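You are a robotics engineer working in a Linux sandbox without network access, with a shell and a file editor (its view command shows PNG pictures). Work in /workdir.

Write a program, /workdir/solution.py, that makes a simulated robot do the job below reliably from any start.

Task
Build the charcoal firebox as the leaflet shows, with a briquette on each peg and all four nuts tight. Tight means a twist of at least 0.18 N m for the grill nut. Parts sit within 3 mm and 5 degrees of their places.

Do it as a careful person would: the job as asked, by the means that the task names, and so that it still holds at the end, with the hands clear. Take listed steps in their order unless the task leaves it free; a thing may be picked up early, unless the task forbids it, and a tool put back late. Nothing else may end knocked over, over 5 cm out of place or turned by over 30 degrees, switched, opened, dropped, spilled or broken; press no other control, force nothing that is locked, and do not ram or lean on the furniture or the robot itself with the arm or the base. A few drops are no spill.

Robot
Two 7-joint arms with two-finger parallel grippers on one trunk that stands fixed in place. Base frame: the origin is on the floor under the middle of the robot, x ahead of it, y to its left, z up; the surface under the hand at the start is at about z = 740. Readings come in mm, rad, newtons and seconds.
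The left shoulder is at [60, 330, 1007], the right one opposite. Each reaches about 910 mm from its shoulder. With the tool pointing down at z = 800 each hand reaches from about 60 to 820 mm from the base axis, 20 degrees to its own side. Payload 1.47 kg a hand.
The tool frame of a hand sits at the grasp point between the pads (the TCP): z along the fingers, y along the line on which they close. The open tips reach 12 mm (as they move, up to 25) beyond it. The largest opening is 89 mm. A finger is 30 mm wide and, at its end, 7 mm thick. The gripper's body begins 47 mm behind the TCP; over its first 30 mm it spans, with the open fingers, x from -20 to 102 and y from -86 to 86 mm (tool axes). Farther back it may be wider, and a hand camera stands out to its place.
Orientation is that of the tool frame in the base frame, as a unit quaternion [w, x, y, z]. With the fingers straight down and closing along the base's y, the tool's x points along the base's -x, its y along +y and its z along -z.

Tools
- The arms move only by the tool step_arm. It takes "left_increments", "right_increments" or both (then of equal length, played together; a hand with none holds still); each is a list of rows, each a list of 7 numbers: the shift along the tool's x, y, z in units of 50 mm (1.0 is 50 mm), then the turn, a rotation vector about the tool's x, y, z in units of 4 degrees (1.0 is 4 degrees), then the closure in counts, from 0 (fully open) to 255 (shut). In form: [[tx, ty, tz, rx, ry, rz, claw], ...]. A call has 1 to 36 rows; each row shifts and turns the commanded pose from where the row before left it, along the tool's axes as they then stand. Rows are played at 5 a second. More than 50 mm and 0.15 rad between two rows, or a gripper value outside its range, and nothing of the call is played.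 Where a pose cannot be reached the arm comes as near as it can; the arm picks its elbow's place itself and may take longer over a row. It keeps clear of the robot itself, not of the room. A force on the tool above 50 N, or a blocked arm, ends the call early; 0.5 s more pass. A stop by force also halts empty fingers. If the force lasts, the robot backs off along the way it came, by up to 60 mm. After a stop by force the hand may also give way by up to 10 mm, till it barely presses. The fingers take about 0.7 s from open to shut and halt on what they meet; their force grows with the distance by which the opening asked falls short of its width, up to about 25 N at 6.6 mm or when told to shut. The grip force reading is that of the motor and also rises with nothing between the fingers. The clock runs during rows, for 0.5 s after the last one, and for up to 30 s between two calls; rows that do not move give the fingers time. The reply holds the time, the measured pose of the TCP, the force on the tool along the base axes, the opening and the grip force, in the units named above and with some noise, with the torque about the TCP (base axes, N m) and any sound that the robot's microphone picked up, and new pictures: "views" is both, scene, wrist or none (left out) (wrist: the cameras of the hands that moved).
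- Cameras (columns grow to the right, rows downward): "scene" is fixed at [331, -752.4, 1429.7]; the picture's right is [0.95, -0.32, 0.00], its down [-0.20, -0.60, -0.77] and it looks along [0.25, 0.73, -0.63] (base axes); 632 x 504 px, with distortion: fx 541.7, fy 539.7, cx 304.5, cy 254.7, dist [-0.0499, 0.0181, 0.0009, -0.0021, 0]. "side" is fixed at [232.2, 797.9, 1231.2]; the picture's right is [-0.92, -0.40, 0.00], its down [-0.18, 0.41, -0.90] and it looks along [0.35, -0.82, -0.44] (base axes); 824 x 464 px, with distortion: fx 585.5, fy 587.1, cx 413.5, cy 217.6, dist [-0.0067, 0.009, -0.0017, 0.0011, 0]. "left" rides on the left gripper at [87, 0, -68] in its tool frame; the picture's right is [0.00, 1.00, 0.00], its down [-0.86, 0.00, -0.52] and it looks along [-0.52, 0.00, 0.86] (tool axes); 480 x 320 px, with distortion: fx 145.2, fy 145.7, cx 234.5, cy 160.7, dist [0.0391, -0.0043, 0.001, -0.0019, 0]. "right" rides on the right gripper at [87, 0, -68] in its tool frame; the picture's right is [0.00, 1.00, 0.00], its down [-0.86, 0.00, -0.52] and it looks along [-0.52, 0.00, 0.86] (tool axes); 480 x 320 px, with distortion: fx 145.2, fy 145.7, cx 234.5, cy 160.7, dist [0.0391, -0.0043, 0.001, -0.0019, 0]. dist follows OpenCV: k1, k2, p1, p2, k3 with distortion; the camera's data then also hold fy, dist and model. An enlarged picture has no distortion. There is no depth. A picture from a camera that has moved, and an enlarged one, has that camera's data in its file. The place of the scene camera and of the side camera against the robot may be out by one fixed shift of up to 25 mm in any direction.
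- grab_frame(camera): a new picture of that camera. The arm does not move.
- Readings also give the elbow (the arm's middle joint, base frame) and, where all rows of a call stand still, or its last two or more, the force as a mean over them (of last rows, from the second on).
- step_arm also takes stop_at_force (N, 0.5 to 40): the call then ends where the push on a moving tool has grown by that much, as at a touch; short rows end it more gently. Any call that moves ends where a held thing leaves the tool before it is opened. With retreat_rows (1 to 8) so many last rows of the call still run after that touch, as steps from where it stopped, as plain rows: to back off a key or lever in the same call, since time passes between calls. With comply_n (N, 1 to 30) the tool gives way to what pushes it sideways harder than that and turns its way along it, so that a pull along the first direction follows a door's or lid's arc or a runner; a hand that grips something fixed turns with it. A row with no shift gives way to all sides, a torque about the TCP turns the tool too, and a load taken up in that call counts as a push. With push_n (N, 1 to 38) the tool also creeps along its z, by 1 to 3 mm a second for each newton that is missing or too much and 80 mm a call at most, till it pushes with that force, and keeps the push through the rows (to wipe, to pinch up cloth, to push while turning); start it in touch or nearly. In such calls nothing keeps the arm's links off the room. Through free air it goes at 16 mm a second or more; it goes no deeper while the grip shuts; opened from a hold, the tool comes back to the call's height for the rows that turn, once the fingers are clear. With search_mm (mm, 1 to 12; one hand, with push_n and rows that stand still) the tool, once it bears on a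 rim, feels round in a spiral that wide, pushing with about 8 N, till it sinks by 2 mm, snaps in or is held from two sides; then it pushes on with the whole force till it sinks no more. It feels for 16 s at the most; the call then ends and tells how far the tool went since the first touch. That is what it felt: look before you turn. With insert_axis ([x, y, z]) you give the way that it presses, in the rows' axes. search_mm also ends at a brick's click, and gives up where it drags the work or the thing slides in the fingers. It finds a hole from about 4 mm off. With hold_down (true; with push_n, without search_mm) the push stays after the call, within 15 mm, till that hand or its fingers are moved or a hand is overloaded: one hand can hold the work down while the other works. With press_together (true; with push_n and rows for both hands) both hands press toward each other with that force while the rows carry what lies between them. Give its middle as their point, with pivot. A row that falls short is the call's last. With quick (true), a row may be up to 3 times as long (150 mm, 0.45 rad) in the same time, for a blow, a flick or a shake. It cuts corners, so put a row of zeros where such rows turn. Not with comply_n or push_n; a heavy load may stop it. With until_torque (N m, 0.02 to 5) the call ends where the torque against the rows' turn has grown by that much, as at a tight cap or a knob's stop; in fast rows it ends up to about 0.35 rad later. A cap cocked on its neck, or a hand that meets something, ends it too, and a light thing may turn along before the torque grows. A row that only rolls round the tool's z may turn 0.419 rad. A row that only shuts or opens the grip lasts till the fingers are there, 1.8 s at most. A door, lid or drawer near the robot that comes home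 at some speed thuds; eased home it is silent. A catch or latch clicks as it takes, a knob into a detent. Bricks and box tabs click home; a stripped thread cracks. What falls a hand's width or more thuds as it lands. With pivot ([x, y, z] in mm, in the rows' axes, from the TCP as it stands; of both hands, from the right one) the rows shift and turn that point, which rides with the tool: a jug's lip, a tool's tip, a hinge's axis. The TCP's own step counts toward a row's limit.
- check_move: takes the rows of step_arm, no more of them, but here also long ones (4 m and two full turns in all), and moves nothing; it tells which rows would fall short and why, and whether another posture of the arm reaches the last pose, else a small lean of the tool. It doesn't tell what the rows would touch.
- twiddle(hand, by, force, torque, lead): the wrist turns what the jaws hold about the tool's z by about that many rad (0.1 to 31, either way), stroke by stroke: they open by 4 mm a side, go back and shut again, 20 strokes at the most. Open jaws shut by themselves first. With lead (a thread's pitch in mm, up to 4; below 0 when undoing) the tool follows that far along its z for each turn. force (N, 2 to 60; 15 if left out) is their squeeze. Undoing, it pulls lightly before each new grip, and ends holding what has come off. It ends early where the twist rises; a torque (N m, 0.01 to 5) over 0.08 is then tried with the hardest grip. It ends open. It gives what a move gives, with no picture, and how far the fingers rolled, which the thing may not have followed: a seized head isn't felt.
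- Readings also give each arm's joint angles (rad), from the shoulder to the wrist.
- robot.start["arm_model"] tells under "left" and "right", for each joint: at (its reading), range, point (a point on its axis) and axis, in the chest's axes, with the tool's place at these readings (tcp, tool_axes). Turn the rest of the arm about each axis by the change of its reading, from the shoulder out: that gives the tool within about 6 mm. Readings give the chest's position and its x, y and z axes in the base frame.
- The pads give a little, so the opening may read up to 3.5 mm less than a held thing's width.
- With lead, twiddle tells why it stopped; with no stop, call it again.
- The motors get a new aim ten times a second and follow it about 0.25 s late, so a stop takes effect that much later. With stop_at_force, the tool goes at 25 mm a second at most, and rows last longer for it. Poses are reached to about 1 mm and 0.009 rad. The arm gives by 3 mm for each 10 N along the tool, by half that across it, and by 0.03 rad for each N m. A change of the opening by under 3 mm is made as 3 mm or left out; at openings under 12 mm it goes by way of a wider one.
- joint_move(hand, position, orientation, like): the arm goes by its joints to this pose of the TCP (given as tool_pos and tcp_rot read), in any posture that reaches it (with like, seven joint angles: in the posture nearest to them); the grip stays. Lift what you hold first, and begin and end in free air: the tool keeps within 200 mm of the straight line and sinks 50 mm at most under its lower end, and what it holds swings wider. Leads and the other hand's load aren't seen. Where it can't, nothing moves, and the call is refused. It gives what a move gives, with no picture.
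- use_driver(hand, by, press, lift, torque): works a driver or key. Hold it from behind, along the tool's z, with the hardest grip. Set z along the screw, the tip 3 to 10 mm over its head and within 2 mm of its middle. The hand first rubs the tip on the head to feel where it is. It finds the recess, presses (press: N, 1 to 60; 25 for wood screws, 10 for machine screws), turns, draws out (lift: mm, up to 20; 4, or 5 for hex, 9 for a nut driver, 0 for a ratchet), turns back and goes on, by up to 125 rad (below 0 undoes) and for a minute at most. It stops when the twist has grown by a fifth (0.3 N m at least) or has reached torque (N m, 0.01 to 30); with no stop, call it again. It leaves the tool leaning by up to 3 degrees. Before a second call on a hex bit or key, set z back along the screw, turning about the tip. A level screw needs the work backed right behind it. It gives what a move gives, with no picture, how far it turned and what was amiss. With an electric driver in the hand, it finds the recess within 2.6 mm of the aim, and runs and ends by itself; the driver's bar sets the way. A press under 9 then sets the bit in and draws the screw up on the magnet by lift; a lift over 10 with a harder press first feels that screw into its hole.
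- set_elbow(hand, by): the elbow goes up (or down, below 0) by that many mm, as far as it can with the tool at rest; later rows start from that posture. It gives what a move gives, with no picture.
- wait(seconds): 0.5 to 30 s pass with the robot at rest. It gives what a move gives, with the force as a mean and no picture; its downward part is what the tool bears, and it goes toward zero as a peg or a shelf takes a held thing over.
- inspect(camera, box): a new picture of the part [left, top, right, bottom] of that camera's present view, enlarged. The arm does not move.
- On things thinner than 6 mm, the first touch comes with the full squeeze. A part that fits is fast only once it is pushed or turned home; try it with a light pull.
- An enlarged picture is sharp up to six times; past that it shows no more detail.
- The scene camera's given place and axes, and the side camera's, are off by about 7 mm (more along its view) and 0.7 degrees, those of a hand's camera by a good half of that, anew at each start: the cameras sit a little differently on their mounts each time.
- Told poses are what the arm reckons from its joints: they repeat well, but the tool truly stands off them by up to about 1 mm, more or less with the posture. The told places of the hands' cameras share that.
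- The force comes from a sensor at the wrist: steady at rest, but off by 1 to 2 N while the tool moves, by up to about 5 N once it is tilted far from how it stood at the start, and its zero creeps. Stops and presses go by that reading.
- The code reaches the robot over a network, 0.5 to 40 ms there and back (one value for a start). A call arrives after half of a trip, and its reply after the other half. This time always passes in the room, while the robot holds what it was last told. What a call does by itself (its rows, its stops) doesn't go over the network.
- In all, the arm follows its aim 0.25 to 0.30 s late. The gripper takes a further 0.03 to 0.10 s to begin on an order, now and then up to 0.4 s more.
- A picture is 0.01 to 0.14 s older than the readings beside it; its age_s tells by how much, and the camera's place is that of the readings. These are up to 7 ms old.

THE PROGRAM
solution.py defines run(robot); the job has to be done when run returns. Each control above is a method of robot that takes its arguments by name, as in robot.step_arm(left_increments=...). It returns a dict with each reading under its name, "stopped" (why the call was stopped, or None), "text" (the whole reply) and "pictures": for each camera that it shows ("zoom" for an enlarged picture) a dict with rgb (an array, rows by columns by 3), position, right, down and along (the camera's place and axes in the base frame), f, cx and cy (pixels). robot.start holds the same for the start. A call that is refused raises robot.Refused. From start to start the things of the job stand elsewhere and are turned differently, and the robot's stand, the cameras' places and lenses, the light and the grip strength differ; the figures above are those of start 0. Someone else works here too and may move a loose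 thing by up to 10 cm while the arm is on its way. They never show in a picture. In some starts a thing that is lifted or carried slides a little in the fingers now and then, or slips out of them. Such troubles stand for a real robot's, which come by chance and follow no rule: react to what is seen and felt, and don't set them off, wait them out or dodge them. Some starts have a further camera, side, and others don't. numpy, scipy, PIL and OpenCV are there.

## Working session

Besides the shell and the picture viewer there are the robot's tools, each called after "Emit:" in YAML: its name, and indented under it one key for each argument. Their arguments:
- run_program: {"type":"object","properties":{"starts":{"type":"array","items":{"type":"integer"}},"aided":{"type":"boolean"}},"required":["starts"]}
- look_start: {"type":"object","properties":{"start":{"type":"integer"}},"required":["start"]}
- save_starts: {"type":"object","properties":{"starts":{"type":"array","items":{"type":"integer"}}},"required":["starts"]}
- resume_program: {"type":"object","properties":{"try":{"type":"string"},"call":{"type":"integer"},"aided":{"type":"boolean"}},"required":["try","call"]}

Start 0 reads:
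t: 0.0
left_tool_pos: [417.7, 199.3, 1034.5]
left_tcp_rot: [0.0, 0.0, 1.0, 0.0]
left_wrist_force: [0.0, 0.0, 0.0]
left_moment: [0.0, 0.0, 0.0]
left_gripper_width: 88.8
left_gripper_force: 0.1
left_joint angles: [0.672, -0.346, -0.274, 2.18, -0.096, 1.297, -2.704]
left_elbow: [28.0, 372.9, 1300.0]
right_tool_pos: [360.4, -154.0, 1085.8]
right_tcp_rot: [-0.001, 0.001, 1.0, 0.001]
right_wrist_force: [0.0, 0.0, 0.0]
right_moment: [0.0, 0.0, 0.0]
right_gripper_width: 88.8
right_gripper_force: 0.1
right_joint angles: [1.021, -0.48, -0.374, 2.119, -0.168, 1.475, -2.436]
right_elbow: [29.0, -418.1, 1290.2]
chest position: [-0.0, -0.1, 1007.0]
chest axes: [[1.0, 0.0004, 0.0], [-0.0004, 1.0, 0.0], [0.0, 0.0, 1.0]]
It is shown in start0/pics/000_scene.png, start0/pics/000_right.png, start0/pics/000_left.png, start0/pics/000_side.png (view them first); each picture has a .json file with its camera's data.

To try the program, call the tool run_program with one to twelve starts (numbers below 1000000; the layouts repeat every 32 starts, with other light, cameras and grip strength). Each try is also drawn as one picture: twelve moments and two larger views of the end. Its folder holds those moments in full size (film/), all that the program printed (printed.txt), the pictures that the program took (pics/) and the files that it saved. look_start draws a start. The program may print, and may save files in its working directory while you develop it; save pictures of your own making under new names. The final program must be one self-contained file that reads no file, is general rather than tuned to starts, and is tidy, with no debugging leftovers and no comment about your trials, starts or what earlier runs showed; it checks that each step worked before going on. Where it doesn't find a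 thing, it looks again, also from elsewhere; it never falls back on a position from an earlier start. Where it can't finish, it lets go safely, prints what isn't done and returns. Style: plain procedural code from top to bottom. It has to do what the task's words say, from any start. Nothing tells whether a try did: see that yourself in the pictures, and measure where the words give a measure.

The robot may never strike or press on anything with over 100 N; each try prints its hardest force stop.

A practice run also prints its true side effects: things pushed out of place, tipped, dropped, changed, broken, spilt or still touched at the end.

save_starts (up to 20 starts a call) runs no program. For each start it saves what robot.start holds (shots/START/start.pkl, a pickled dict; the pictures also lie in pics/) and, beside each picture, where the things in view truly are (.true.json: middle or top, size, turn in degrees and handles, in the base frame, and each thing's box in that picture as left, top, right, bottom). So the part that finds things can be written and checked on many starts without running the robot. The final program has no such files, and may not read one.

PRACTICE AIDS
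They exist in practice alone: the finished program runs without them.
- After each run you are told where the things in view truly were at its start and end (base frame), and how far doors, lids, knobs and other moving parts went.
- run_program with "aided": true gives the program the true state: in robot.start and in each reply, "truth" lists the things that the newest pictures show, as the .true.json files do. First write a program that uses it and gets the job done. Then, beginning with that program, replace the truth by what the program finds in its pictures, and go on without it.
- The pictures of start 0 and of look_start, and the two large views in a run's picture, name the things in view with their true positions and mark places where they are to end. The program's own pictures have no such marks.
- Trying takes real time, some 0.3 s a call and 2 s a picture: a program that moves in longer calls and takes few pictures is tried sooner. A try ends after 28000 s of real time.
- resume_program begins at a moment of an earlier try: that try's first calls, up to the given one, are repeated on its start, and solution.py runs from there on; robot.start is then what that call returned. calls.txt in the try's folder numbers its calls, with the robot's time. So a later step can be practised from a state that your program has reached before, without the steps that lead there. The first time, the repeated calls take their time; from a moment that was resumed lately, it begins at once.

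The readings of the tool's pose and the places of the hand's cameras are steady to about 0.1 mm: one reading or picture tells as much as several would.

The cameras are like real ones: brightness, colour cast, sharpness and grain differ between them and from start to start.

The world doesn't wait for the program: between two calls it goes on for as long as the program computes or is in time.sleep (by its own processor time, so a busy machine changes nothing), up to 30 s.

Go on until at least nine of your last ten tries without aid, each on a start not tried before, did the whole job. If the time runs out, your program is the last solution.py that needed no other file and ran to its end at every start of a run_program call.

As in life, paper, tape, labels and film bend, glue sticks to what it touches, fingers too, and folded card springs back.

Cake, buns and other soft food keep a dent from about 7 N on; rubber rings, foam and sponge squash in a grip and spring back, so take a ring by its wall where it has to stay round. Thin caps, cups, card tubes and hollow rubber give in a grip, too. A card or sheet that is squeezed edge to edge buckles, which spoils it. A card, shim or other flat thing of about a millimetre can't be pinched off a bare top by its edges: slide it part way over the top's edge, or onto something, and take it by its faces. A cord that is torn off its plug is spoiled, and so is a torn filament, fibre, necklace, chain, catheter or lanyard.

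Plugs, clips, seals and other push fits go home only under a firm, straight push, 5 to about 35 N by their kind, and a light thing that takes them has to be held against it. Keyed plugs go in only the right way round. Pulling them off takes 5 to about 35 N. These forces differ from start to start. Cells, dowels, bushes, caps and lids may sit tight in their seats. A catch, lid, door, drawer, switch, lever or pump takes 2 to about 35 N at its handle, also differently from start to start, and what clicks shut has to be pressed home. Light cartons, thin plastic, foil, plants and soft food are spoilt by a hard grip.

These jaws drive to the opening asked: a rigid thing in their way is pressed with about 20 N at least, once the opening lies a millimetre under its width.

```bash
cd /workdir; ls -laR . | head -50; cat start0/pics/*.json; nproc; free -g
```

```text
.:
total 16
drwxr-xr-x  4 agent agent 4096 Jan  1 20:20 .
drwxr-xr-x 22 root  root  4096 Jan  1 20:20 ..
drwxr-xr-x  2 agent agent 4096 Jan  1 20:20 pics
drwxr-xr-x  3 agent agent 4096 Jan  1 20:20 start0

./pics:
total 8
drwxr-xr-x 2 agent agent 4096 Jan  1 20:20 .
drwxr-xr-x 4 agent agent 4096 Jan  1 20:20 ..

./start0:
total 12
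drwxr-xr-x 3 agent agent 4096 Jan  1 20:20 .
drwxr-xr-x 4 agent agent 4096 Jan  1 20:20 ..
drwxr-xr-x 2 agent agent 4096 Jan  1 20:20 pics

./start0/pics:
total 1612
drwxr-xr-x 2 agent agent   4096 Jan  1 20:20 .
drwxr-xr-x 3 agent agent   4096 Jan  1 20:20 ..
-rw-r--r-- 1 agent agent    271 Jan  1  1970 000_left.json
-rw-r--r-- 1 agent agent 242724 Jan  1  1970 000_left.png
-rw-r--r-- 1 agent agent    271 Jan  1  1970 000_right.json
-rw-r--r-- 1 agent agent 234364 Jan  1  1970 000_right.png
-rw-r--r-- 1 agent agent    276 Jan  1  1970 000_scene.json
-rw-r--r-- 1 agent agent 515833 Jan  1  1970 000_scene.png
-rw-r--r-- 1 agent agent    274 Jan  1  1970 000_side.json
-rw-r--r-- 1 agent agent 623415 Jan  1  1970 000_side.png
{"position": [332.2, 198.7, 1101.7], "right": [-0.0018, 1.0, 0.0006], "down": [0.8567, 0.0013, 0.5158], "along": [0.5158, 0.0014, -0.8567], "f": 145.2, "cx": 234.5, "cy": 160.7, "fy": 145.7, "dist": [0.0391, -0.0043, 0.001, -0.0019, 0], "model": "radial", "age_s": 0.026}{"position": [275.1, -153.6, 1154.9], "right": [0.0012, 1.0, 0.0015], "down": [0.8579, -0.0018, 0.5139], "along": [0.5139, 0.0007, -0.8579], "f": 145.2, "cx": 234.5, "cy": 160.7, "fy": 145.7, "dist": [0.0391, -0.0043, 0.001, -0.0019, 0], "model": "radial", "age_s": 0.05}{"position": [331.0, -752.4, 1429.7], "right": [0.9466, -0.3225, 0.0], "down": [-0.2038, -0.5984, -0.7749], "along": [0.2499, 0.7335, -0.6321], "f": 541.7, "cx": 304.5, "cy": 254.7, "fy": 539.7, "dist": [-0.0499, 0.0181, 0.0009, -0.0021, 0], "model": "radial", "age_s": 0.075}{"position": [232.2, 797.9, 1231.2], "right": [-0.9183, -0.3959, 0.0], "down": [-0.176, 0.4083, -0.8957], "along": [0.3546, -0.8225, -0.4447], "f": 585.5, "cx": 413.5, "cy": 217.6, "fy": 587.1, "dist": [-0.0067, 0.009, -0.0017, 0.0011, 0], "model": "radial",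 "age_s": 0.109}2
               total        used        free      shared  buff/cache   available
Mem:               3           0           3           0           0           3
Swap:              0           0           0
```

View /workdir/start0/pics/000_scene.png

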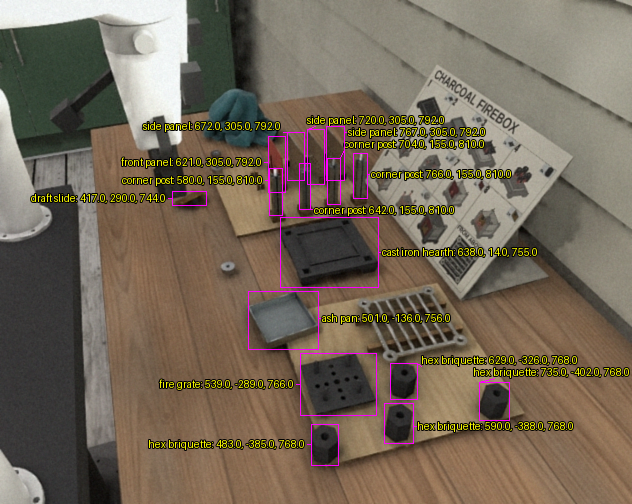

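View /workdir/start0/pics/000_side.png

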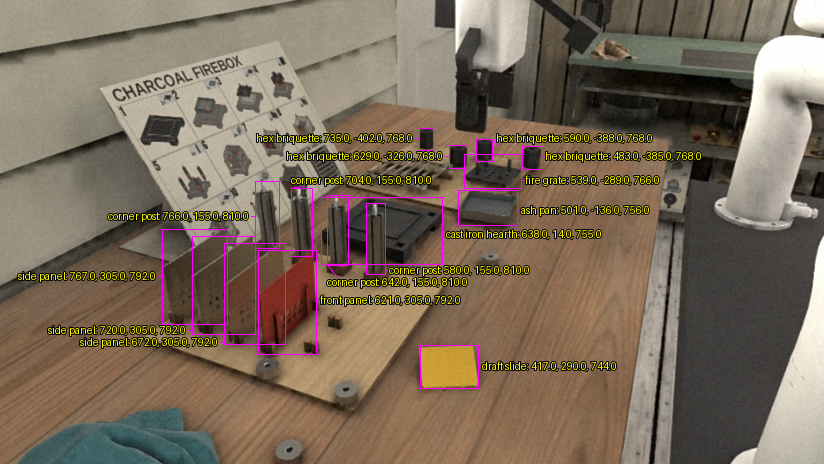

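View /workdir/start0/pics/000_left.png

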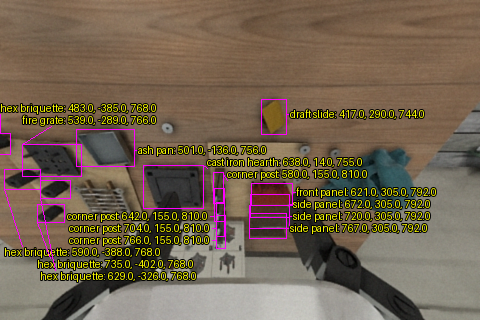

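View /workdir/start0/pics/000_right.png

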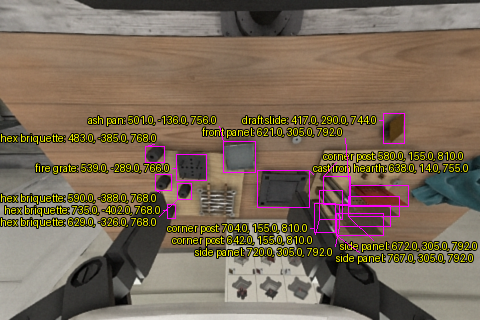

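Emit:
save_starts:
  starts: [0,1,2,3,4,5,6,7,8,9,10,11,12,13,14,15]

```text
shots/0: start.pkl, pics/000_scene.true.json, pics/000_right.true.json, pics/000_left.true.json, pics/000_side.true.json
shots/1: start.pkl, pics/000_scene.true.json, pics/000_right.true.json, pics/000_left.true.json, pics/000_side.true.json
shots/2: start.pkl, pics/000_scene.true.json, pics/000_right.true.json, pics/000_left.true.json, pics/000_side.true.json
shots/3: start.pkl, pics/000_scene.true.json, pics/000_right.true.json, pics/000_left.true.json, pics/000_side.true.json
shots/4: start.pkl, pics/000_scene.true.json, pics/000_right.true.json, pics/000_left.true.json, pics/000_side.true.json
shots/5: start.pkl, pics/000_scene.true.json, pics/000_right.true.json, pics/000_left.true.json, pics/000_side.true.json
shots/6: start.pkl, pics/000_scene.true.json, pics/000_right.true.json, pics/000_left.true.json, pics/000_side.true.json
shots/7: start.pkl, pics/000_scene.true.json, pics/000_right.true.json, pics/000_left.true.json, pics/000_side.true.json
shots/8: start.pkl, pics/000_scene.true.json, pics/000_right.true.json, pics/000_left.true.json, pics/000_side.true.json
shots/9: start.pkl, pics/000_scene.true.json, pics/000_right.true.json, pics/000_left.true.json, pics/000_side.true.json
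shots/10: start.pkl, pics/000_scene.true.json, pics/000_right.true.json, pics/000_left.true.json, pics/000_side.true.json
shots/11: start.pkl, pics/000_scene.true.json, pics/000_right.true.json, pics/000_left.true.json, pics/000_side.true.json
shots/12: start.pkl, pics/000_scene.true.json, pics/000_right.true.json, pics/000_left.true.json, pics/000_side.true.json
shots/13: start.pkl, pics/000_scene.true.json, pics/000_right.true.json, pics/000_left.true.json, pics/000_side.true.json
shots/14: start.pkl, pics/000_scene.true.json, pics/000_right.true.json, pics/000_left.true.json, pics/000_side.true.json
shots/15: start.pkl, pics/000_scene.true.json, pics/000_right.true.json, pics/000_left.true.json, pics/000_side.true.json
```

```bash
cd /workdir; ls shots/0 shots/0/pics; cat shots/0/pics/*scene.true.json; python3 -c "
import pickle
d=pickle.load(open('shots/0/start.pkl','rb'))
for k,v in d.items():
    if k!='pictures': print(k,':',v)
print({k:list(v.keys()) for k,v in d['pictures'].items()})
"; python3 -V; pip list 2>/dev/null
```

```text
shots/0:
pics
start.pkl

shots/0/pics:
000_left.json
000_left.png
000_left.true.json
000_right.json
000_right.png
000_right.true.json
000_scene.json
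000_scene.png
000_scene.true.json
000_side.json
000_side.png
000_side.true.json
{"time_s": 0.0, "things": [{"name": "cast iron hearth", "centre": [638.0, 14.0, 755.0], "size": [150.0, 150.0, 30.0], "yaw": 178.0, "tilt": 0, "foot_top_z": [740.0, 770.0], "box": [280, 217, 378, 287]}, {"name": "corner post", "centre": [580.0, 155.0, 810.0], "size": [18.0, 18.0, 120.0], "yaw": -90.0, "tilt": 0, "foot_top_z": [750.0, 870.0], "box": [269, 168, 282, 215]}, {"name": "corner post", "centre": [642.0, 155.0, 810.0], "size": [18.0, 18.0, 120.0], "yaw": -90.0, "tilt": 0, "foot_top_z": [750.0, 870.0], "box": [299, 163, 310, 209]}, {"name": "corner post", "centre": [704.0, 155.0, 810.0], "size": [18.0, 18.0, 120.0], "yaw": -90.0, "tilt": 0, "foot_top_z": [750.0, 870.0], "box": [327, 158, 340, 204]}, {"name": "corner post", "centre": [766.0, 155.0, 810.0], "size": [18.0, 18.0, 120.0], "yaw": -90.0, "tilt": 0, "foot_top_z": [750.0, 870.0], "box": [353, 153, 367, 198]}, {"name": "side panel", "centre": [672.0, 305.0, 792.0], "size": [111.0, 2.0, 88.0], "yaw": -90.0, "tilt": 2, "foot_top_z": [748.0, 836.0], "box": [287, 132, 304, 180]}, {"name": "side panel", "centre": [720.0, 305.0, 792.0], "size": [111.0, 2.0, 88.0], "yaw": -90.0, "tilt": 2, "foot_top_z": [748.0, 836.0], "box": [307, 129, 324, 184]}, {"name": "side panel", "centre": [767.0, 305.0, 792.0], "size": [111.0, 2.0, 88.0], "yaw": -90.0, "tilt": 2, "foot_top_z": [748.0, 836.0], "box": [326, 126, 344, 180]}, {"name": "front panel", "centre": [621.0, 305.0, 792.0], "size": [111.0, 7.0, 88.0], "yaw": -90.0, "tilt": 2, "foot_top_z": [748.0, 836.0], "box": [268, 136, 285, 192]}, {"name": "draft slide", "centre": [417.0, 290.0, 744.0], "size": [64.0, 18.0, 50.0], "yaw": 28.0, "tilt": 65, "foot_top_z": [726.0, 763.0], "box": [172, 191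, 206, 205]}, {"name": "ash pan", "centre": [501.0, -136.0, 756.0], "size": [90.0, 90.0, 16.0], "yaw": -84.0, "tilt": 0, "foot_top_z": [748.0, 764.0], "box": [248, 291, 318, 349]}, {"name": "fire grate", "centre": [539.0, -289.0, 766.0], "size": [90.0, 90.0, 37.0], "yaw": -94.0, "tilt": 0, "foot_top_z": [748.0, 785.0], "box": [300, 353, 376, 415]}, {"name": "hex briquette", "centre": [483.0, -385.0, 768.0], "size": [33.0, 38.0, 40.0], "yaw": 53.0, "tilt": 0, "foot_top_z": [748.0, 788.0], "box": [311, 424, 338, 465]}, {"name": "hex briquette", "centre": [590.0, -388.0, 768.0], "size": [33.0, 38.0, 40.0], "yaw": -94.0, "tilt": 0, "foot_top_z": [748.0, 788.0], "box": [384, 403, 413, 443]}, {"name": "hex briquette", "centre": [735.0, -402.0, 768.0], "size": [33.0, 38.0, 40.0], "yaw": 142.0, "tilt": 0, "foot_top_z": [748.0, 788.0], "box": [479, 382, 509, 420]}, {"name": "hex briquette", "centre": [629.0, -326.0, 768.0], "size": [33.0, 38.0, 40.0], "yaw": 108.0, "tilt": 0, "foot_top_z": [748.0, 788.0], "box": [390, 363, 417, 399]}]}stopped : None
text : t: 0.0
left_tool_pos: [417.7, 199.3, 1034.5]
left_tcp_rot: [0.0, 0.0, 1.0, 0.0]
left_wrist_force: [0.0, 0.0, 0.0]
left_moment: [0.0, 0.0, 0.0]
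left_gripper_width: 88.8
left_gripper_force: 0.1
left_joint angles: [0.672, -0.346, -0.274, 2.18, -0.096, 1.297, -2.704]
left_elbow: [28.0, 372.9, 1300.0]
right_tool_pos: [360.4, -154.0, 1085.8]
right_tcp_rot: [-0.001, 0.001, 1.0, 0.001]
right_wrist_force: [0.0, 0.0, 0.0]
right_moment: [0.0, 0.0, 0.0]
right_gripper_width: 88.8
right_gripper_force: 0.1
right_joint angles: [1.021, -0.48, -0.374, 2.119, -0.168, 1.475, -2.436]
right_elbow: [29.0, -418.1, 1290.2]
chest position: [-0.0, -0.1, 1007.0]
chest axes: [[1.0, 0.0004, 0.0], [-0.0004, 1.0, 0.0], [0.0, 0.0, 1.0]]
t : 0.0
left_tool_pos : [417.7, 199.3, 1034.5]
left_tcp_rot : [0.0, 0.0, 1.0, 0.0]
left_wrist_force : [0.0, 0.0, 0.0]
left_moment : [0.0, 0.0, 0.0]
left_gripper_width : 88.8
left_gripper_force : 0.1
left_joint angles : [0.672, -0.346, -0.274, 2.18, -0.096, 1.297, -2.704]
left_elbow : [28.0, 372.9, 1300.0]
right_tool_pos : [360.4, -154.0, 1085.8]
right_tcp_rot : [-0.001, 0.001, 1.0, 0.001]
right_wrist_force : [0.0, 0.0, 0.0]
right_moment : [0.0, 0.0, 0.0]
right_gripper_width : 88.8
right_gripper_force : 0.1
right_joint angles : [1.021, -0.48, -0.374, 2.119, -0.168, 1.475, -2.436]
right_elbow : [29.0, -418.1, 1290.2]
chest position : [-0.0, -0.1, 1007.0]
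chest axes : [[1.0, 0.0004, 0.0], [-0.0004, 1.0, 0.0], [0.0, 0.0, 1.0]]
arm_model : {'left': {'at': [0.67178, -0.34523, -0.27489, 2.17922, -0.09564, 1.29678, -2.70299], 'range': [[-3.05433, 3.05433], [-2.02458, 2.05949], [-3.05433, 3.05433], [-0.05236, 3.15905], [-3.05433, 3.05433], [-1.65806, 3.10669], [-3.05433, 3.05433]], 'point': [[60.0, 330.0, 0.0], [60.0, 330.0, 0.0], [-17.6, 391.7, 275.7], [28.5, 373.3, 292.8], [349.1, 231.1, 274.4], [349.1, 231.1, 274.4], [417.9, 198.9, 177.3]], 'axis': [[0.0, 0.0, -1.0], [0.6224, 0.7827, 0.0], [0.2648, -0.2106, -0.941], [0.3992, 0.9123, -0.0918], [-0.8716, 0.4086, 0.2707], [0.4245, 0.9054, 0.0001], [0.0001, -0.0002, 1.0]], 'slides': [False, False, False, False, False, False, False], 'tcp': [417.9, 198.9, 27.5], 'tool_axes': [[-1.0, -0.0001, 0.0001], [-0.0001, 1.0, 0.0002], [-0.0001, 0.0002, -1.0]]}, 'right': {'at': [1.02067, -0.47927, -0.37437, 2.11918, -0.16773, 1.47568, -2.43718], 'range': [[-3.05433, 3.05433], [-2.02458, 2.05949], [-3.05433, 3.05433], [-0.05236, 3.15905], [-3.05433, 3.05433], [-1.65806, 3.10669], [-3.05433, 3.05433]], 'point': [[60.0, -330.0, 0.0], [60.0, -330.0, 0.0], [-10.6, -445.2, 260.0], [28.4, -418.2, 282.5], [302.8, -203.4, 325.6], [302.8, -203.4, 325.6], [360.6, -154.3, 228.5]], 'axis': [[0.0, 0.0, 1.0], [-0.8525, 0.5228, 0.0], [-0.2411, -0.3931, 0.8873], [-0.6238, 0.7632, 0.1686], [0.7601, 0.6426, -0.0963], [-0.6454, 0.7638, 0.0025], [-0.0026, 0.0011, -1.0]], 'slides': [False, False, False, False, False, False, False], 'tcp': [360.2, -154.1, 78.7], 'tool_axes': [[-1.0, 0.0029, 0.0026], [0.0029, 1.0, 0.0011], [-0.0026, 0.0011, -1.0]]}}
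{'scene': ['position', 'right', 'down', 'along', 'f', 'cx', 'cy', 'fy', 'dist', 'model', 'age_s', 'rgb'], 'right': ['position', 'right', 'down', 'along', 'f', 'cx', 'cy', 'fy', 'dist', 'model', 'age_s', 'rgb'], 'left': ['position', 'right', 'down', 'along', 'f', 'cx', 'cy', 'fy', 'dist', 'model', 'age_s', 'rgb'], 'side': ['position', 'right', 'down', 'along', 'f', 'cx', 'cy', 'fy', 'dist', 'model', 'age_s', 'rgb']}
Python 3.13.15
```

```bash
cd /workdir; python3 -c "
import pickle,cv2,numpy as np,scipy
print(cv2.__version__,np.__version__,scipy.__version__)
ims=[]
for s in range(16):
    d=pickle.load(open(f'shots/{s}/start.pkl','rb'))
    print(s,{k:(v['rgb'].shape,round(v['f']),v['position']) for k,v in d['pictures'].items() if k in('scene','side','left')}, d['left_tool_pos'],d['right_tool_pos'],d['chest position'])
    im=cv2.resize(d['pictures']['scene']['rgb'][...,::-1],(632,504)).copy()
    cv2.putText(im,str(s),(5,25),0,1,(0,255,255),2)
    ims.append(im)
for k in range(0,16,6):
    a=ims[k:k+6]
    while len(a)<6:a.append(a[0]*0)
    cv2.imwrite(f'pics/m{k}.png',np.vstack([np.hstack(a[:3]),np.hstack(a[3:])]))
"; python3 -c "import mujoco" ; python3 -c "import torch"; python3 -c "import sklearn"; python3 -c "import matplotlib"; which gcc g++ cc
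```

```text
4.12.0 2.3.5 1.16.1
0 {'scene': ((504, 632, 3), 542, array([ 331. , -752.4, 1429.7])), 'left': ((320, 480, 3), 145, array([ 332.2,  198.7, 1101.7])), 'side': ((464, 824, 3), 586, array([ 232.2,  797.9, 1231.2]))} [417.7, 199.3, 1034.5] [360.4, -154.0, 1085.8] [-0.0, -0.1, 1007.0]
1 {'scene': ((504, 632, 3), 572, array([ 217.3,  651.4, 1719.3])), 'left': ((320, 480, 3), 145, array([ 219.3,  645.9, 1147.5])), 'side': ((464, 824, 3), 653, array([ 235. , -783.5, 1083.2]))} [305.1, 646.5, 1080.6] [384.0, -75.7, 1064.0] [0.1, 0.0, 1007.1]
2 {'scene': ((504, 632, 3), 658, array([ -14.4, 1330. , 1810. ])), 'left': ((320, 480, 3), 145, array([ 341.6,  177.2, 1138. ])), 'side': ((464, 824, 3), 653, array([ 118.1, -653.9, 1066.4]))} [427.4, 177.8, 1070.8] [433.0, -164.4, 1054.2] [0.0, 0.1, 1007.0]
3 {'scene': ((504, 632, 3), 509, array([ 336.7,  837.4, 1366.3])), 'left': ((320, 480, 3), 145, array([ 300.4,  258.2, 1140.3])), 'side': ((464, 824, 3), 653, array([  205.4, -1047. ,  1260.3]))} [383.7, 258.6, 1077.6] [374.9, -113.7, 1092.6] [0.0, 0.0, 1007.1]
4 {'scene': ((504, 632, 3), 592, array([ 772.3,  713.1, 1405.8])), 'left': ((320, 480, 3), 145, array([ 351.9,  149.8, 1129.3])), 'side': ((464, 824, 3), 631, array([ 236.3, -874. , 1215.2]))} [438.0, 150.6, 1062.7] [428.0, -174.5, 1019.5] [0.1, 0.0, 1007.1]
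5 {'scene': ((504, 632, 3), 468, array([ 680.7,  745.4, 1520.4])), 'left': ((320, 480, 3), 145, array([ 326.9,  208.4, 1118.3])), 'side': ((464, 824, 3), 607, array([  32.5,  781.5, 1154.1]))} [414.0, 209.4, 1052.4] [451.2, -101.6, 991.4] [-0.2, 0.0, 1007.0]
6 {'scene': ((504, 632, 3), 538, array([ 264. ,  802.4, 1572. ])), 'left': ((320, 480, 3), 145, array([ 246.2,  623. , 1126.4])), 'side': ((464, 824, 3), 588, array([ 291.9, -810.1, 1152.2]))} [331.8, 623.5, 1059.3] [442.8, -135.0, 1049.2] [-0.0, 0.2, 1007.1]
7 {'scene': ((504, 632, 3), 658, array([ 100.7,  604.2, 1696.5])), 'left': ((320, 480, 3), 145, array([ 379.3,  649.7, 1076.7])), 'side': ((464, 824, 3), 615, array([ 434.8, -915.7, 1250.6]))} [465.2, 650.7, 1009.9] [396.4, -239.0, 1101.6] [0.1, 0.0, 1007.0]
8 {'scene': ((504, 632, 3), 578, array([ 333.7,  937.7, 1470.9])), 'left': ((320, 480, 3), 145, array([ 218.2,  646.9, 1072.8])), 'side': ((464, 824, 3), 578, array([ 146.9, -685.9, 1246.4]))} [304.1, 647.2, 1005.8] [453.6, -92.0, 1043.8] [0.0, -0.1, 1007.1]
9 {'scene': ((504, 632, 3), 537, array([ 236.3,  589.4, 1721.2])), 'left': ((320, 480, 3), 145, array([ 392.2,  632.5, 1068.3])), 'side': ((464, 824, 3), 653, array([  65.1,  895.8, 1192.2]))} [478.1, 633.2, 1001.5] [418.6, -197.6, 1021.1] [-0.0, 0.0, 1007.0]
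10 {'scene': ((504, 632, 3), 572, array([ 693.4,  880. , 1528.1])), 'left': ((320, 480, 3), 145, array([ 262.3,  607. , 1131.5])), 'side': ((464, 824, 3), 653, array([-113.2,  801.1, 1078.7]))} [348.1, 607.5, 1064.6] [434.4, -157.9, 1035.1] [0.1, 0.1, 1006.9]
11 {'scene': ((504, 632, 3), 498, array([ 392.1,  918.3, 1477.2])), 'left': ((320, 480, 3), 145, array([ 283.1,  280. , 1153. ])), 'side': ((464, 824, 3), 653, array([ 265.6, -706.1, 1104.9]))} [368.7, 280.6, 1085.8] [454.6, -87.5, 1030.9] [-0.0, 0.0, 1007.1]
12 {'scene': ((504, 632, 3), 531, array([ 210.3,  744. , 1365.4])), 'left': ((320, 480, 3), 145, array([ 353.3,  226.4, 1159.3])), 'side': ((464, 824, 3), 570, array([ 252.7, -759.8, 1234.5]))} [439.1, 226.6, 1092.3] [425.6, -183.7, 1075.3] [-0.0, -0.0, 1007.1]
13 {'scene': ((504, 632, 3), 459, array([ 337.3,  815.2, 1466. ])), 'left': ((320, 480, 3), 145, array([ 299. ,  256. , 1143.9])), 'side': ((464, 824, 3), 627, array([ 186.8, -702.1, 1123.4]))} [384.7, 256.7, 1076.8] [438.6, -148.2, 1023.2] [-0.2, -0.1, 1007.0]
14 {'scene': ((504, 632, 3), 530, array([ 294.3, -813.5, 1403.3])), 'left': ((320, 480, 3), 145, array([ 349.8,  157.6, 1136.1])), 'side': ((464, 824, 3), 590, array([ 373.6,  849.1, 1128.4]))} [435.3, 158.5, 1069.1] [364.5, -144.0, 1099.8] [0.1, -0.0, 1006.9]
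15 {'scene': ((504, 632, 3), 530, array([ 336. ,  734.2, 1661.9])), 'left': ((320, 480, 3), 145, array([ 264.5,  605.5, 1140.6])), 'side': ((464, 824, 3), 560, array([ 317.1, -831.5, 1291. ]))} [350.0, 606.2, 1073.6] [416.1, -203.0, 1059.6] [0.0, 0.0, 1007.1]Traceback (most recent call last):
  File "<string>", line 1, in <module>
    import torch
ModuleNotFoundError: No module named 'torch'
Traceback (most recent call last):
  File "<string>", line 1, in <module>
    import sklearn
ModuleNotFoundError: No module named 'sklearn'
Traceback (most recent call last):
  File "<string>", line 1, in <module>
    import matplotlib
ModuleNotFoundError: No module named 'matplotlib'
which: no gcc in (/usr/local/sbin:/usr/local/bin:/usr/sbin:/usr/bin:/sbin:/bin)
which: no g++ in (/usr/local/sbin:/usr/local/bin:/usr/sbin:/usr/bin:/sbin:/bin)
which: no cc in (/usr/local/sbin:/usr/local/bin:/usr/sbin:/usr/bin:/sbin:/bin)
```

View /workdir/pics/m0.png

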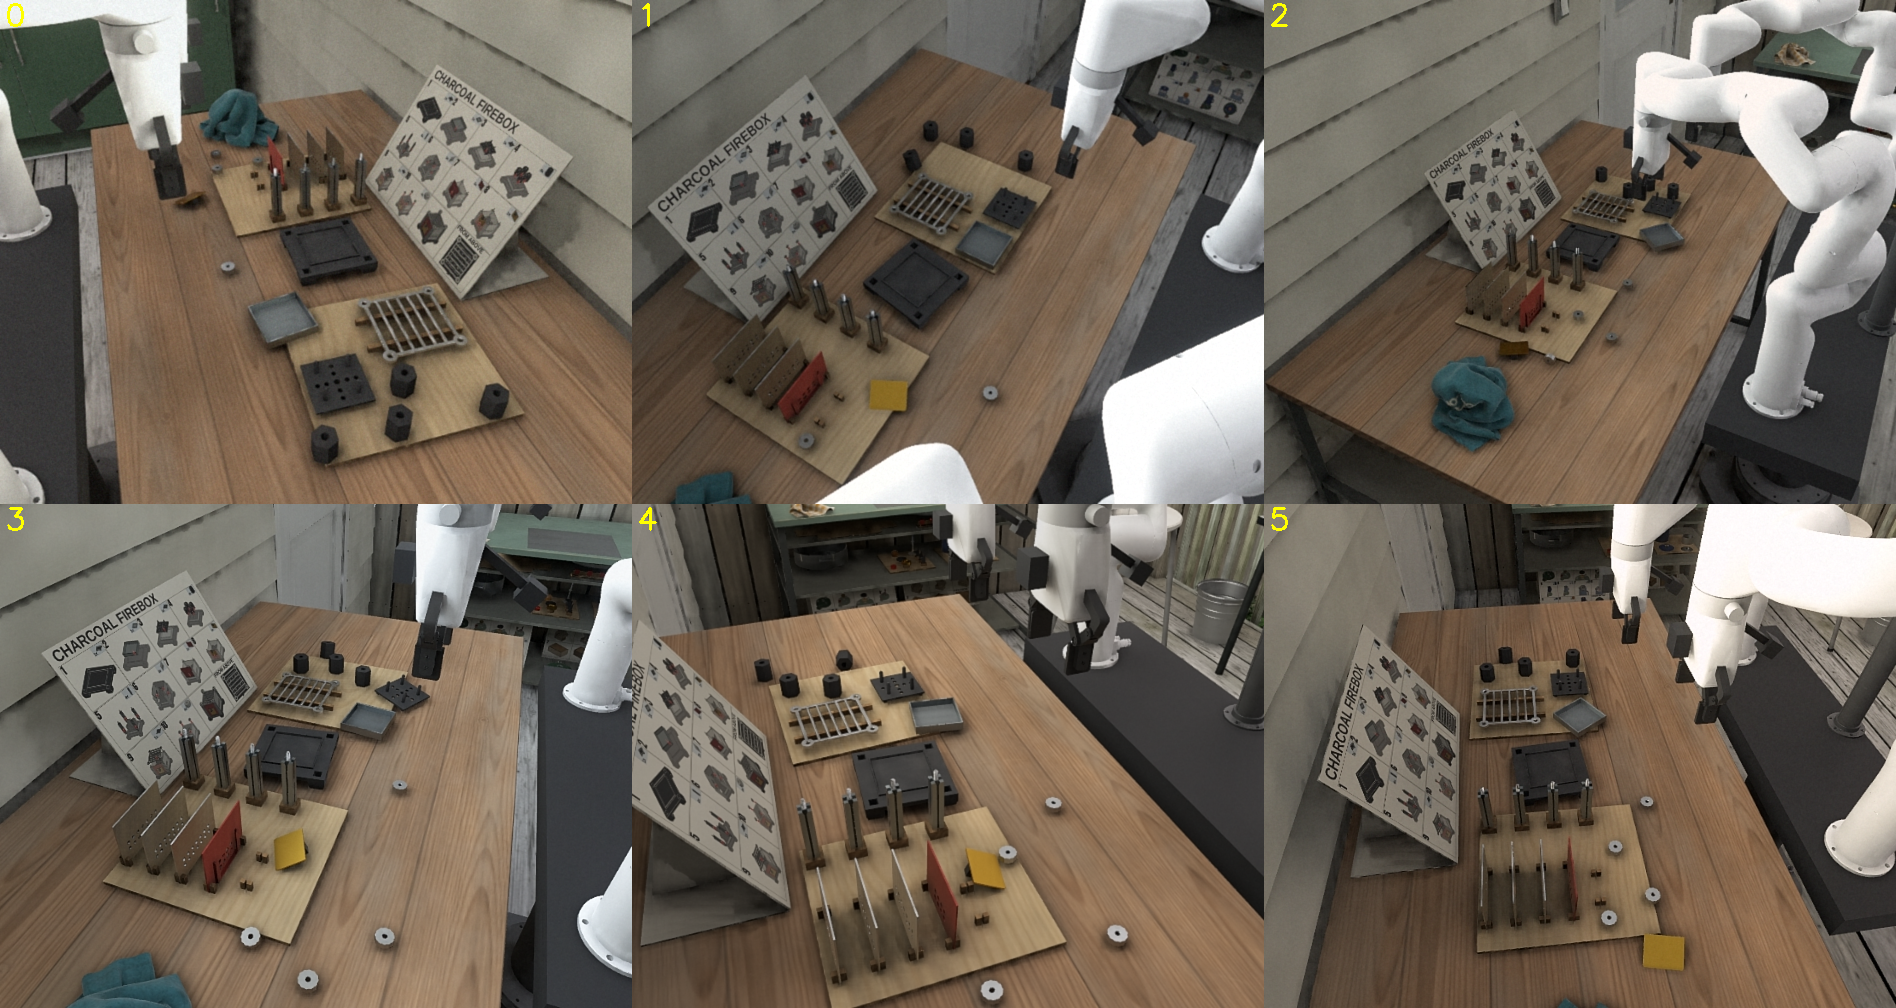

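View /workdir/pics/m6.png

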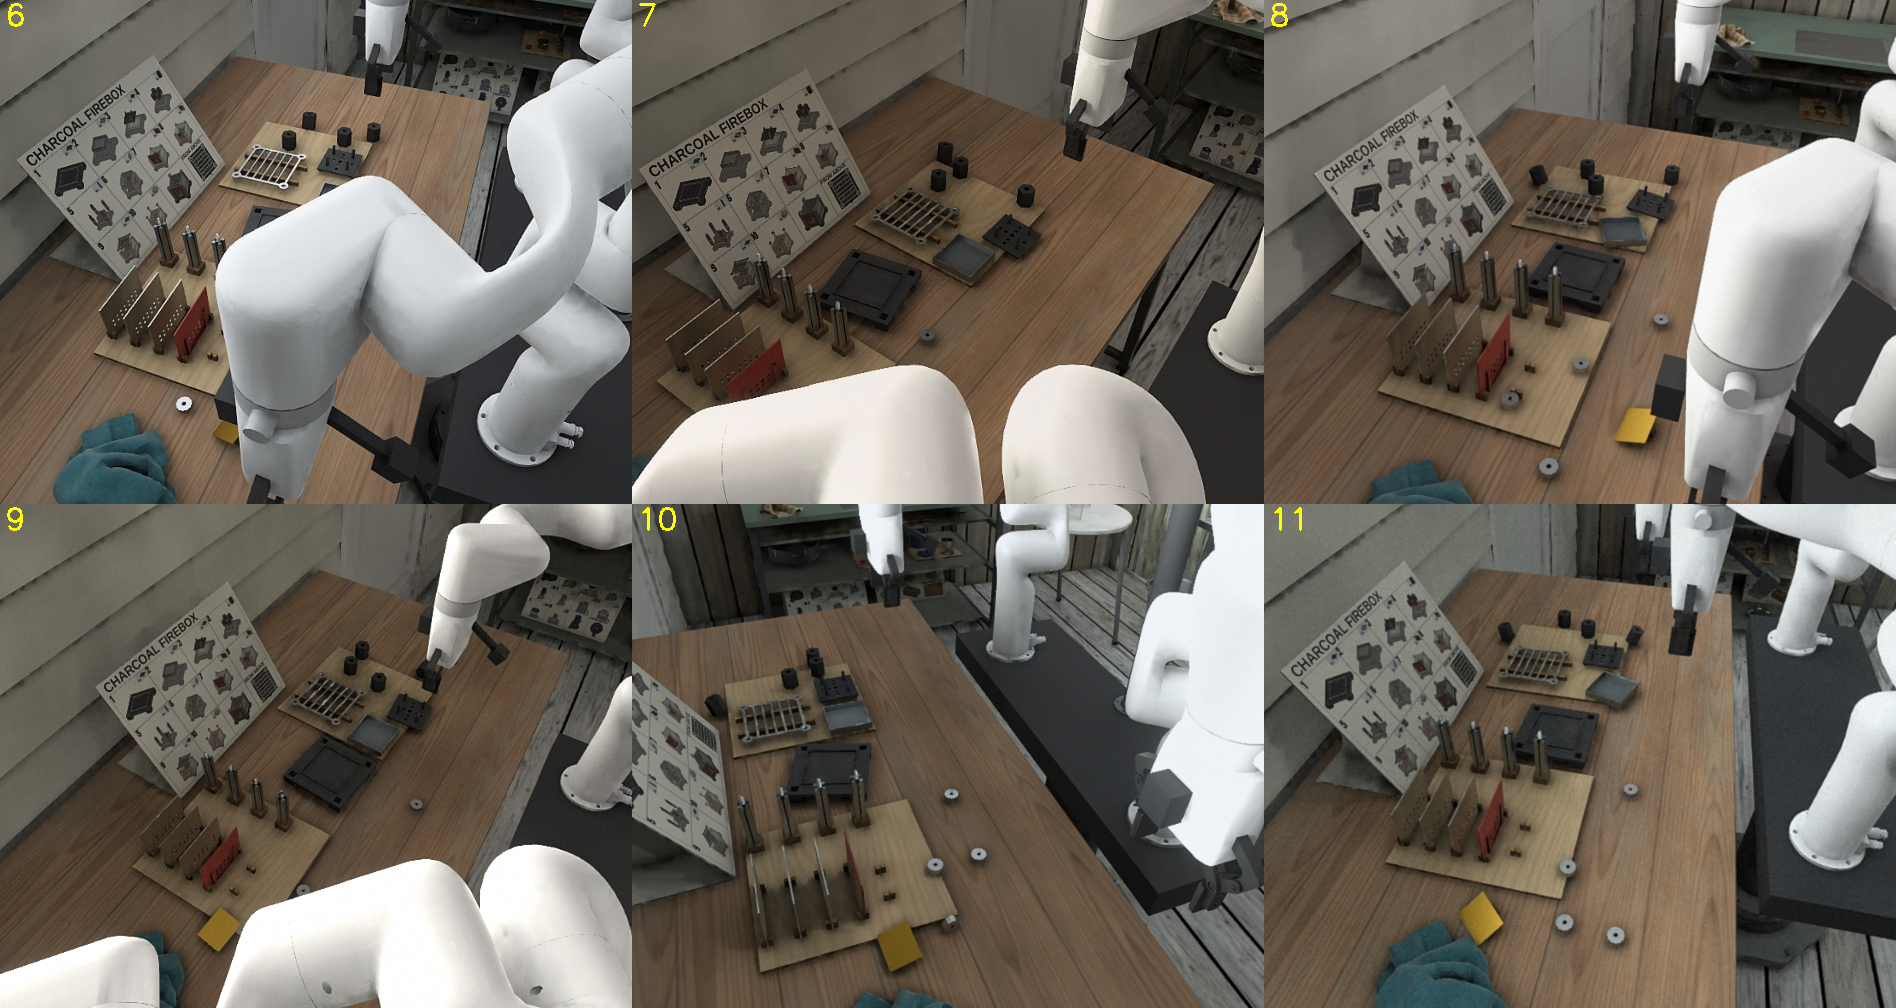

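Emit:
save_starts:
  starts: [16,17,18,19,20,21,22,23,24,25,26,27,28,29,30,31]

```text
shots/16: start.pkl, pics/000_scene.true.json, pics/000_right.true.json, pics/000_left.true.json, pics/000_side.true.json
shots/17: start.pkl, pics/000_scene.true.json, pics/000_right.true.json, pics/000_left.true.json, pics/000_side.true.json
shots/18: start.pkl, pics/000_scene.true.json, pics/000_right.true.json, pics/000_left.true.json, pics/000_side.true.json
shots/19: start.pkl, pics/000_scene.true.json, pics/000_right.true.json, pics/000_left.true.json, pics/000_side.true.json
shots/20: start.pkl, pics/000_scene.true.json, pics/000_right.true.json, pics/000_left.true.json, pics/000_side.true.json
shots/21: start.pkl, pics/000_scene.true.json, pics/000_right.true.json, pics/000_left.true.json, pics/000_side.true.json
shots/22: start.pkl, pics/000_scene.true.json, pics/000_right.true.json, pics/000_left.true.json, pics/000_side.true.json
shots/23: start.pkl, pics/000_scene.true.json, pics/000_right.true.json, pics/000_left.true.json, pics/000_side.true.json
shots/24: start.pkl, pics/000_scene.true.json, pics/000_right.true.json, pics/000_left.true.json, pics/000_side.true.json
shots/25: start.pkl, pics/000_scene.true.json, pics/000_right.true.json, pics/000_left.true.json, pics/000_side.true.json
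shots/26: start.pkl, pics/000_scene.true.json, pics/000_right.true.json, pics/000_left.true.json, pics/000_side.true.json
shots/27: start.pkl, pics/000_scene.true.json, pics/000_right.true.json, pics/000_left.true.json, pics/000_side.true.json
shots/28: start.pkl, pics/000_scene.true.json, pics/000_right.true.json, pics/000_left.true.json, pics/000_side.true.json
shots/29: start.pkl, pics/000_scene.true.json, pics/000_right.true.json, pics/000_left.true.json, pics/000_side.true.json
shots/30: start.pkl, pics/000_scene.true.json, pics/000_right.true.json, pics/000_left.true.json, pics/000_side.true.json
shots/31: start.pkl, pics/000_scene.true.json, pics/000_right.true.json, pics/000_left.true.json, pics/000_side.true.json
```

```bash
cd /workdir; cat > solution.py <<'E'
def run(robot):
    print([m for m in dir(robot) if not m.startswith('_')])
    r=robot.inspect(camera="side", box=[95,35,375,265])
    print(r['text']); print({k:(v if k!='rgb' else v.shape) for k,v in r['pictures']['zoom'].items()})
    r=robot.inspect(camera="scene", box=[360,60,580,300])
    r=robot.inspect(camera="right", box=[160,120,320,220])
    print(r['text']); print({k:(v if k!='rgb' else v.shape) for k,v in r['pictures']['zoom'].items()})
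    r=robot.inspect(camera="right", box=[220,150,280,210])
    print(r['text']); print({k:(v if k!='rgb' else v.shape) for k,v in r['pictures']['zoom'].items()})
    r=robot.inspect(camera="right", box=[0,0,480,320])
    print(r['text']); print({k:(v if k!='rgb' else v.shape) for k,v in r['pictures']['zoom'].items()})
    print(robot.start.get('truth'))
E
```

```text
(no output)
```

Emit:
run_program:
  starts: [0]
  aided: true

```text
start 0: the program ran to its end; ended at 0 s after 5 calls; force stops 0; side effects: none; picture: runs/003_start0/film.png
truly, at the start (base frame, mm): cast iron hearth middle [638.0, 14.0, 755.0], turned 178.0 degrees; corner post middle [580.0, 155.0, 810.0], turned -90.0 degrees; corner post middle [642.0, 155.0, 810.0], turned -90.0 degrees; corner post middle [704.0, 155.0, 810.0], turned -90.0 degrees; corner post middle [766.0, 155.0, 810.0], turned -90.0 degrees; side panel middle [672.0, 305.0, 792.0], turned -90.0 degrees; side panel middle [720.0, 305.0, 792.0], turned -90.0 degrees; side panel middle [767.0, 305.0, 792.0], turned -90.0 degrees; front panel middle [621.0, 305.0, 792.0], turned -90.0 degrees; draft slide middle [417.0, 290.0, 744.0], turned 28.0 degrees; ash pan middle [501.0, -136.0, 756.0], turned -84.0 degrees; fire grate middle [539.0, -289.0, 766.0], turned -94.0 degrees; hex briquette middle [483.0, -385.0, 768.0], turned 53.0 degrees; hex briquette middle [590.0, -388.0, 768.0], turned -94.0 degrees; hex briquette middle [735.0, -402.0, 768.0], turned 142.0 degrees; hex briquette middle [629.0, -326.0, 768.0], turned 108.0 degrees
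truly, at the end (base frame, mm): cast iron hearth middle [638.0, 14.0, 755.0], turned 178.0 degrees; corner post middle [580.0, 155.0, 810.0], turned -90.0 degrees; corner post middle [642.0, 155.0, 810.0], turned -90.0 degrees; corner post middle [704.0, 155.0, 810.0], turned -90.0 degrees; corner post middle [766.0, 155.0, 810.0], turned -90.0 degrees; side panel middle [672.0, 305.0, 792.0], turned -90.0 degrees; side panel middle [720.0, 305.0, 792.0], turned -90.0 degrees; side panel middle [767.0, 305.0, 792.0], turned -90.0 degrees; front panel middle [621.0, 305.0, 792.0], turned -90.0 degrees; draft slide middle [417.0, 290.0, 744.0], turned 28.0 degrees; ash pan middle [501.0, -136.0, 756.0], turned -84.0 degrees; fire grate middle [539.0, -289.0, 766.0], turned -94.0 degrees; hex briquette middle [483.0, -385.0, 768.0], turned 53.0 degrees; hex briquette middle [590.0, -388.0, 768.0], turned -94.0 degrees; hex briquette middle [735.0, -402.0, 768.0], turned 142.0 degrees; hex briquette middle [629.0, -326.0, 768.0], turned 108.0 degrees
, 1154.9]), 'right': array([0.0019, 1.    , 0.0019]), 'down': array([ 0.8579, -0.0026,  0.5139]), 'along': array([ 5.139e-01,  6.000e-04, -8.579e-01]), 'f': 151.2, 'cx': 236.9, 'cy': 161.0, 'age_s': 0.027, 'rgb': (320, 480, 3)}
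[{'name': 'cast iron hearth', 'centre': [638.0, 14.0, 755.0], 'size': [150.0, 150.0, 30.0], 'yaw': 178.0, 'tilt': 0, 'foot_top_z': [740.0, 770.0]}, {'name': 'corner post', 'centre': [580.0, 155.0, 810.0], 'size': [18.0, 18.0, 120.0], 'yaw': -90.0, 'tilt': 0, 'foot_top_z': [750.0, 870.0]}, {'name': 'corner post', 'centre': [642.0, 155.0, 810.0], 'size': [18.0, 18.0, 120.0], 'yaw': -90.0, 'tilt': 0, 'foot_top_z': [750.0, 870.0]}, {'name': 'corner post', 'centre': [704.0, 155.0, 810.0], 'size': [18.0, 18.0, 120.0], 'yaw': -90.0, 'tilt': 0, 'foot_top_z': [750.0, 870.0]}, {'name': 'corner post', 'centre': [766.0, 155.0, 810.0], 'size': [18.0, 18.0, 120.0], 'yaw': -90.0, 'tilt': 0, 'foot_top_z': [750.0, 870.0]}, {'name': 'side panel', 'centre': [672.0, 305.0, 792.0], 'size': [111.0, 2.0, 88.0], 'yaw': -90.0, 'tilt': 2, 'foot_top_z': [748.0, 836.0]}, {'name': 'side panel', 'centre': [720.0, 305.0, 792.0], 'size': [111.0, 2.0, 88.0], 'yaw': -90.0, 'tilt': 2, 'foot_top_z': [748.0, 836.0]}, {'name': 'side panel', 'centre': [767.0, 305.0, 792.0], 'size': [111.0, 2.0, 88.0], 'yaw': -90.0, 'tilt': 2, 'foot_top_z': [748.0, 836.0]}, {'name': 'front panel', 'centre': [621.0, 305.0, 792.0], 'size': [111.0, 7.0, 88.0], 'yaw': -90.0, 'tilt': 2, 'foot_top_z': [748.0, 836.0]}, {'name': 'draft slide', 'centre': [417.0, 290.0, 744.0], 'size': [64.0, 18.0, 50.0], 'yaw': 28.0, 'tilt': 65, 'foot_top_z': [726.0, 763.0]}, {'name': 'ash pan', 'centre': [501.0, -136.0, 756.0], 'size': [90.0, 90.0, 16.0], 'yaw': -84.0, 'tilt': 0, 'foot_top_z': [748.0, 764.0]}, {'name': 'fire grate', 'centre': [539.0, -289.0, 766.0], 'size': [90.0, 90.0, 37.0], 'yaw': -94.0, 'tilt': 0, 'foot_top_z': [748.0, 785.0]}, {'name': 'hex briquette', 'centre': [483.0, -385.0, 768.0], 'size': [33.0, 38.0, 40.0], 'yaw': 53.0, 'tilt':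 0, 'foot_top_z': [748.0, 788.0]}, {'name': 'hex briquette', 'centre': [590.0, -388.0, 768.0], 'size': [33.0, 38.0, 40.0], 'yaw': -94.0, 'tilt': 0, 'foot_top_z': [748.0, 788.0]}, {'name': 'hex briquette', 'centre': [735.0, -402.0, 768.0], 'size': [33.0, 38.0, 40.0], 'yaw': 142.0, 'tilt': 0, 'foot_top_z': [748.0, 788.0]}, {'name': 'hex briquette', 'centre': [629.0, -326.0, 768.0], 'size': [33.0, 38.0, 40.0], 'yaw': 108.0, 'tilt': 0, 'foot_top_z': [748.0, 788.0]}]
```

```bash
cd /workdir; ls -R runs/003_start0; cat runs/003_start0/printed.txt | cut -c1-600 | head -30; cat runs/003_start0/calls.txt
```

```text
runs/003_start0:
calls.txt
film
film.png
pics
printed.txt
solution.py

runs/003_start0/film:
00_0s.png
01_0s.png
02_0s.png
03_0s.png
04_0s.png
05_0s.png
06_0s.png
07_0s.png
08_0s.png
09_0s.png
10_0s.png
11_0s.png

runs/003_start0/pics:
000_left.json
000_left.png
000_right.json
000_right.png
000_scene.json
000_scene.png
000_side.json
000_side.png
001_zoom.json
001_zoom.png
002_zoom.json
002_zoom.png
003_zoom.json
003_zoom.png
004_zoom.json
004_zoom.png
005_zoom.json
005_zoom.png
['Refused', 'start']
2.00 times; it has an f, cx and cy of its own
{'position': array([ 232.2,  797.9, 1231.2]), 'right': array([-0.9183, -0.3959,  0.    ]), 'down': array([-0.176 ,  0.4083, -0.8957]), 'along': array([ 0.3546, -0.8225, -0.4447]), 'f': 1172.0, 'cx': 770.3, 'cy': 364.3, 'age_s': 0.082, 'rgb': (460, 824, 3)}
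3.03 times; it has an f, cx and cy of its own
{'position': array([ 275.1, -153.7, 1154.9]), 'right': array([0.0018, 1.    , 0.0018]), 'down': array([ 0.8579, -0.0025,  0.5139]), 'along': array([ 5.139e-01,  6.000e-04, -8.579e-01]), 'f': 440.3, 'cx': 223.0, 'cy': 132.3, 'age_s': 0.03, 'rgb': (320, 480, 3)}
5.38 times; it has an f, cx and cy of its own
{'position': array([ 275.1, -153.7, 1154.9]), 'right': array([0.0018, 1.    , 0.0018]), 'down': array([ 0.8579, -0.0025,  0.5139]), 'along': array([ 5.139e-01,  6.000e-04, -8.579e-01]), 'f': 780.8, 'cx': 156.6, 'cy': 57.2, 'age_s': 0.05, 'rgb': (320, 480, 3)}
1.04 times; it has an f, cx and cy of its own
{'position': array([ 275.1, -153.7, 1154.9]), 'right': array([0.0019, 1.    , 0.0019]), 'down': array([ 0.8579, -0.0026,  0.5139]), 'along': array([ 5.139e-01,  6.000e-04, -8.579e-01]), 'f': 151.2, 'cx': 236.9, 'cy': 161.0, 'age_s': 0.027, 'rgb': (320, 480, 3)}
[{'name': 'cast iron hearth', 'centre': [638.0, 14.0, 755.0], 'size': [150.0, 150.0, 30.0], 'yaw': 178.0, 'tilt': 0, 'foot_top_z': [740.0, 770.0]}, {'name': 'corner post', 'centre': [580.0, 155.0, 810.0], 'size': [18.0, 18.0, 120.0], 'yaw': -90.0, 'tilt': 0, 'foot_top_z': [750.0, 870.0]}, {'name': 'corner post', 'centre': [642.0, 155.0, 810.0], 'size': [18.0, 18.0, 120.0], 'yaw': -90.0, 'tilt': 0, 'foot_top_z': [750.0, 870.0]}, {'name': 'corner post', 'centre': [704.0, 155.0, 810.0], 'size': [18.0, 18.0, 120.0], 'yaw': -90.0, 'tilt': 0, 'foot_top_z': [750.0, 870.0]}, {'name': 'corner post', 'c
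1 0.0 s inspect
2 0.1 s inspect
3 0.1 s inspect
4 0.1 s inspect
5 0.1 s inspect
```

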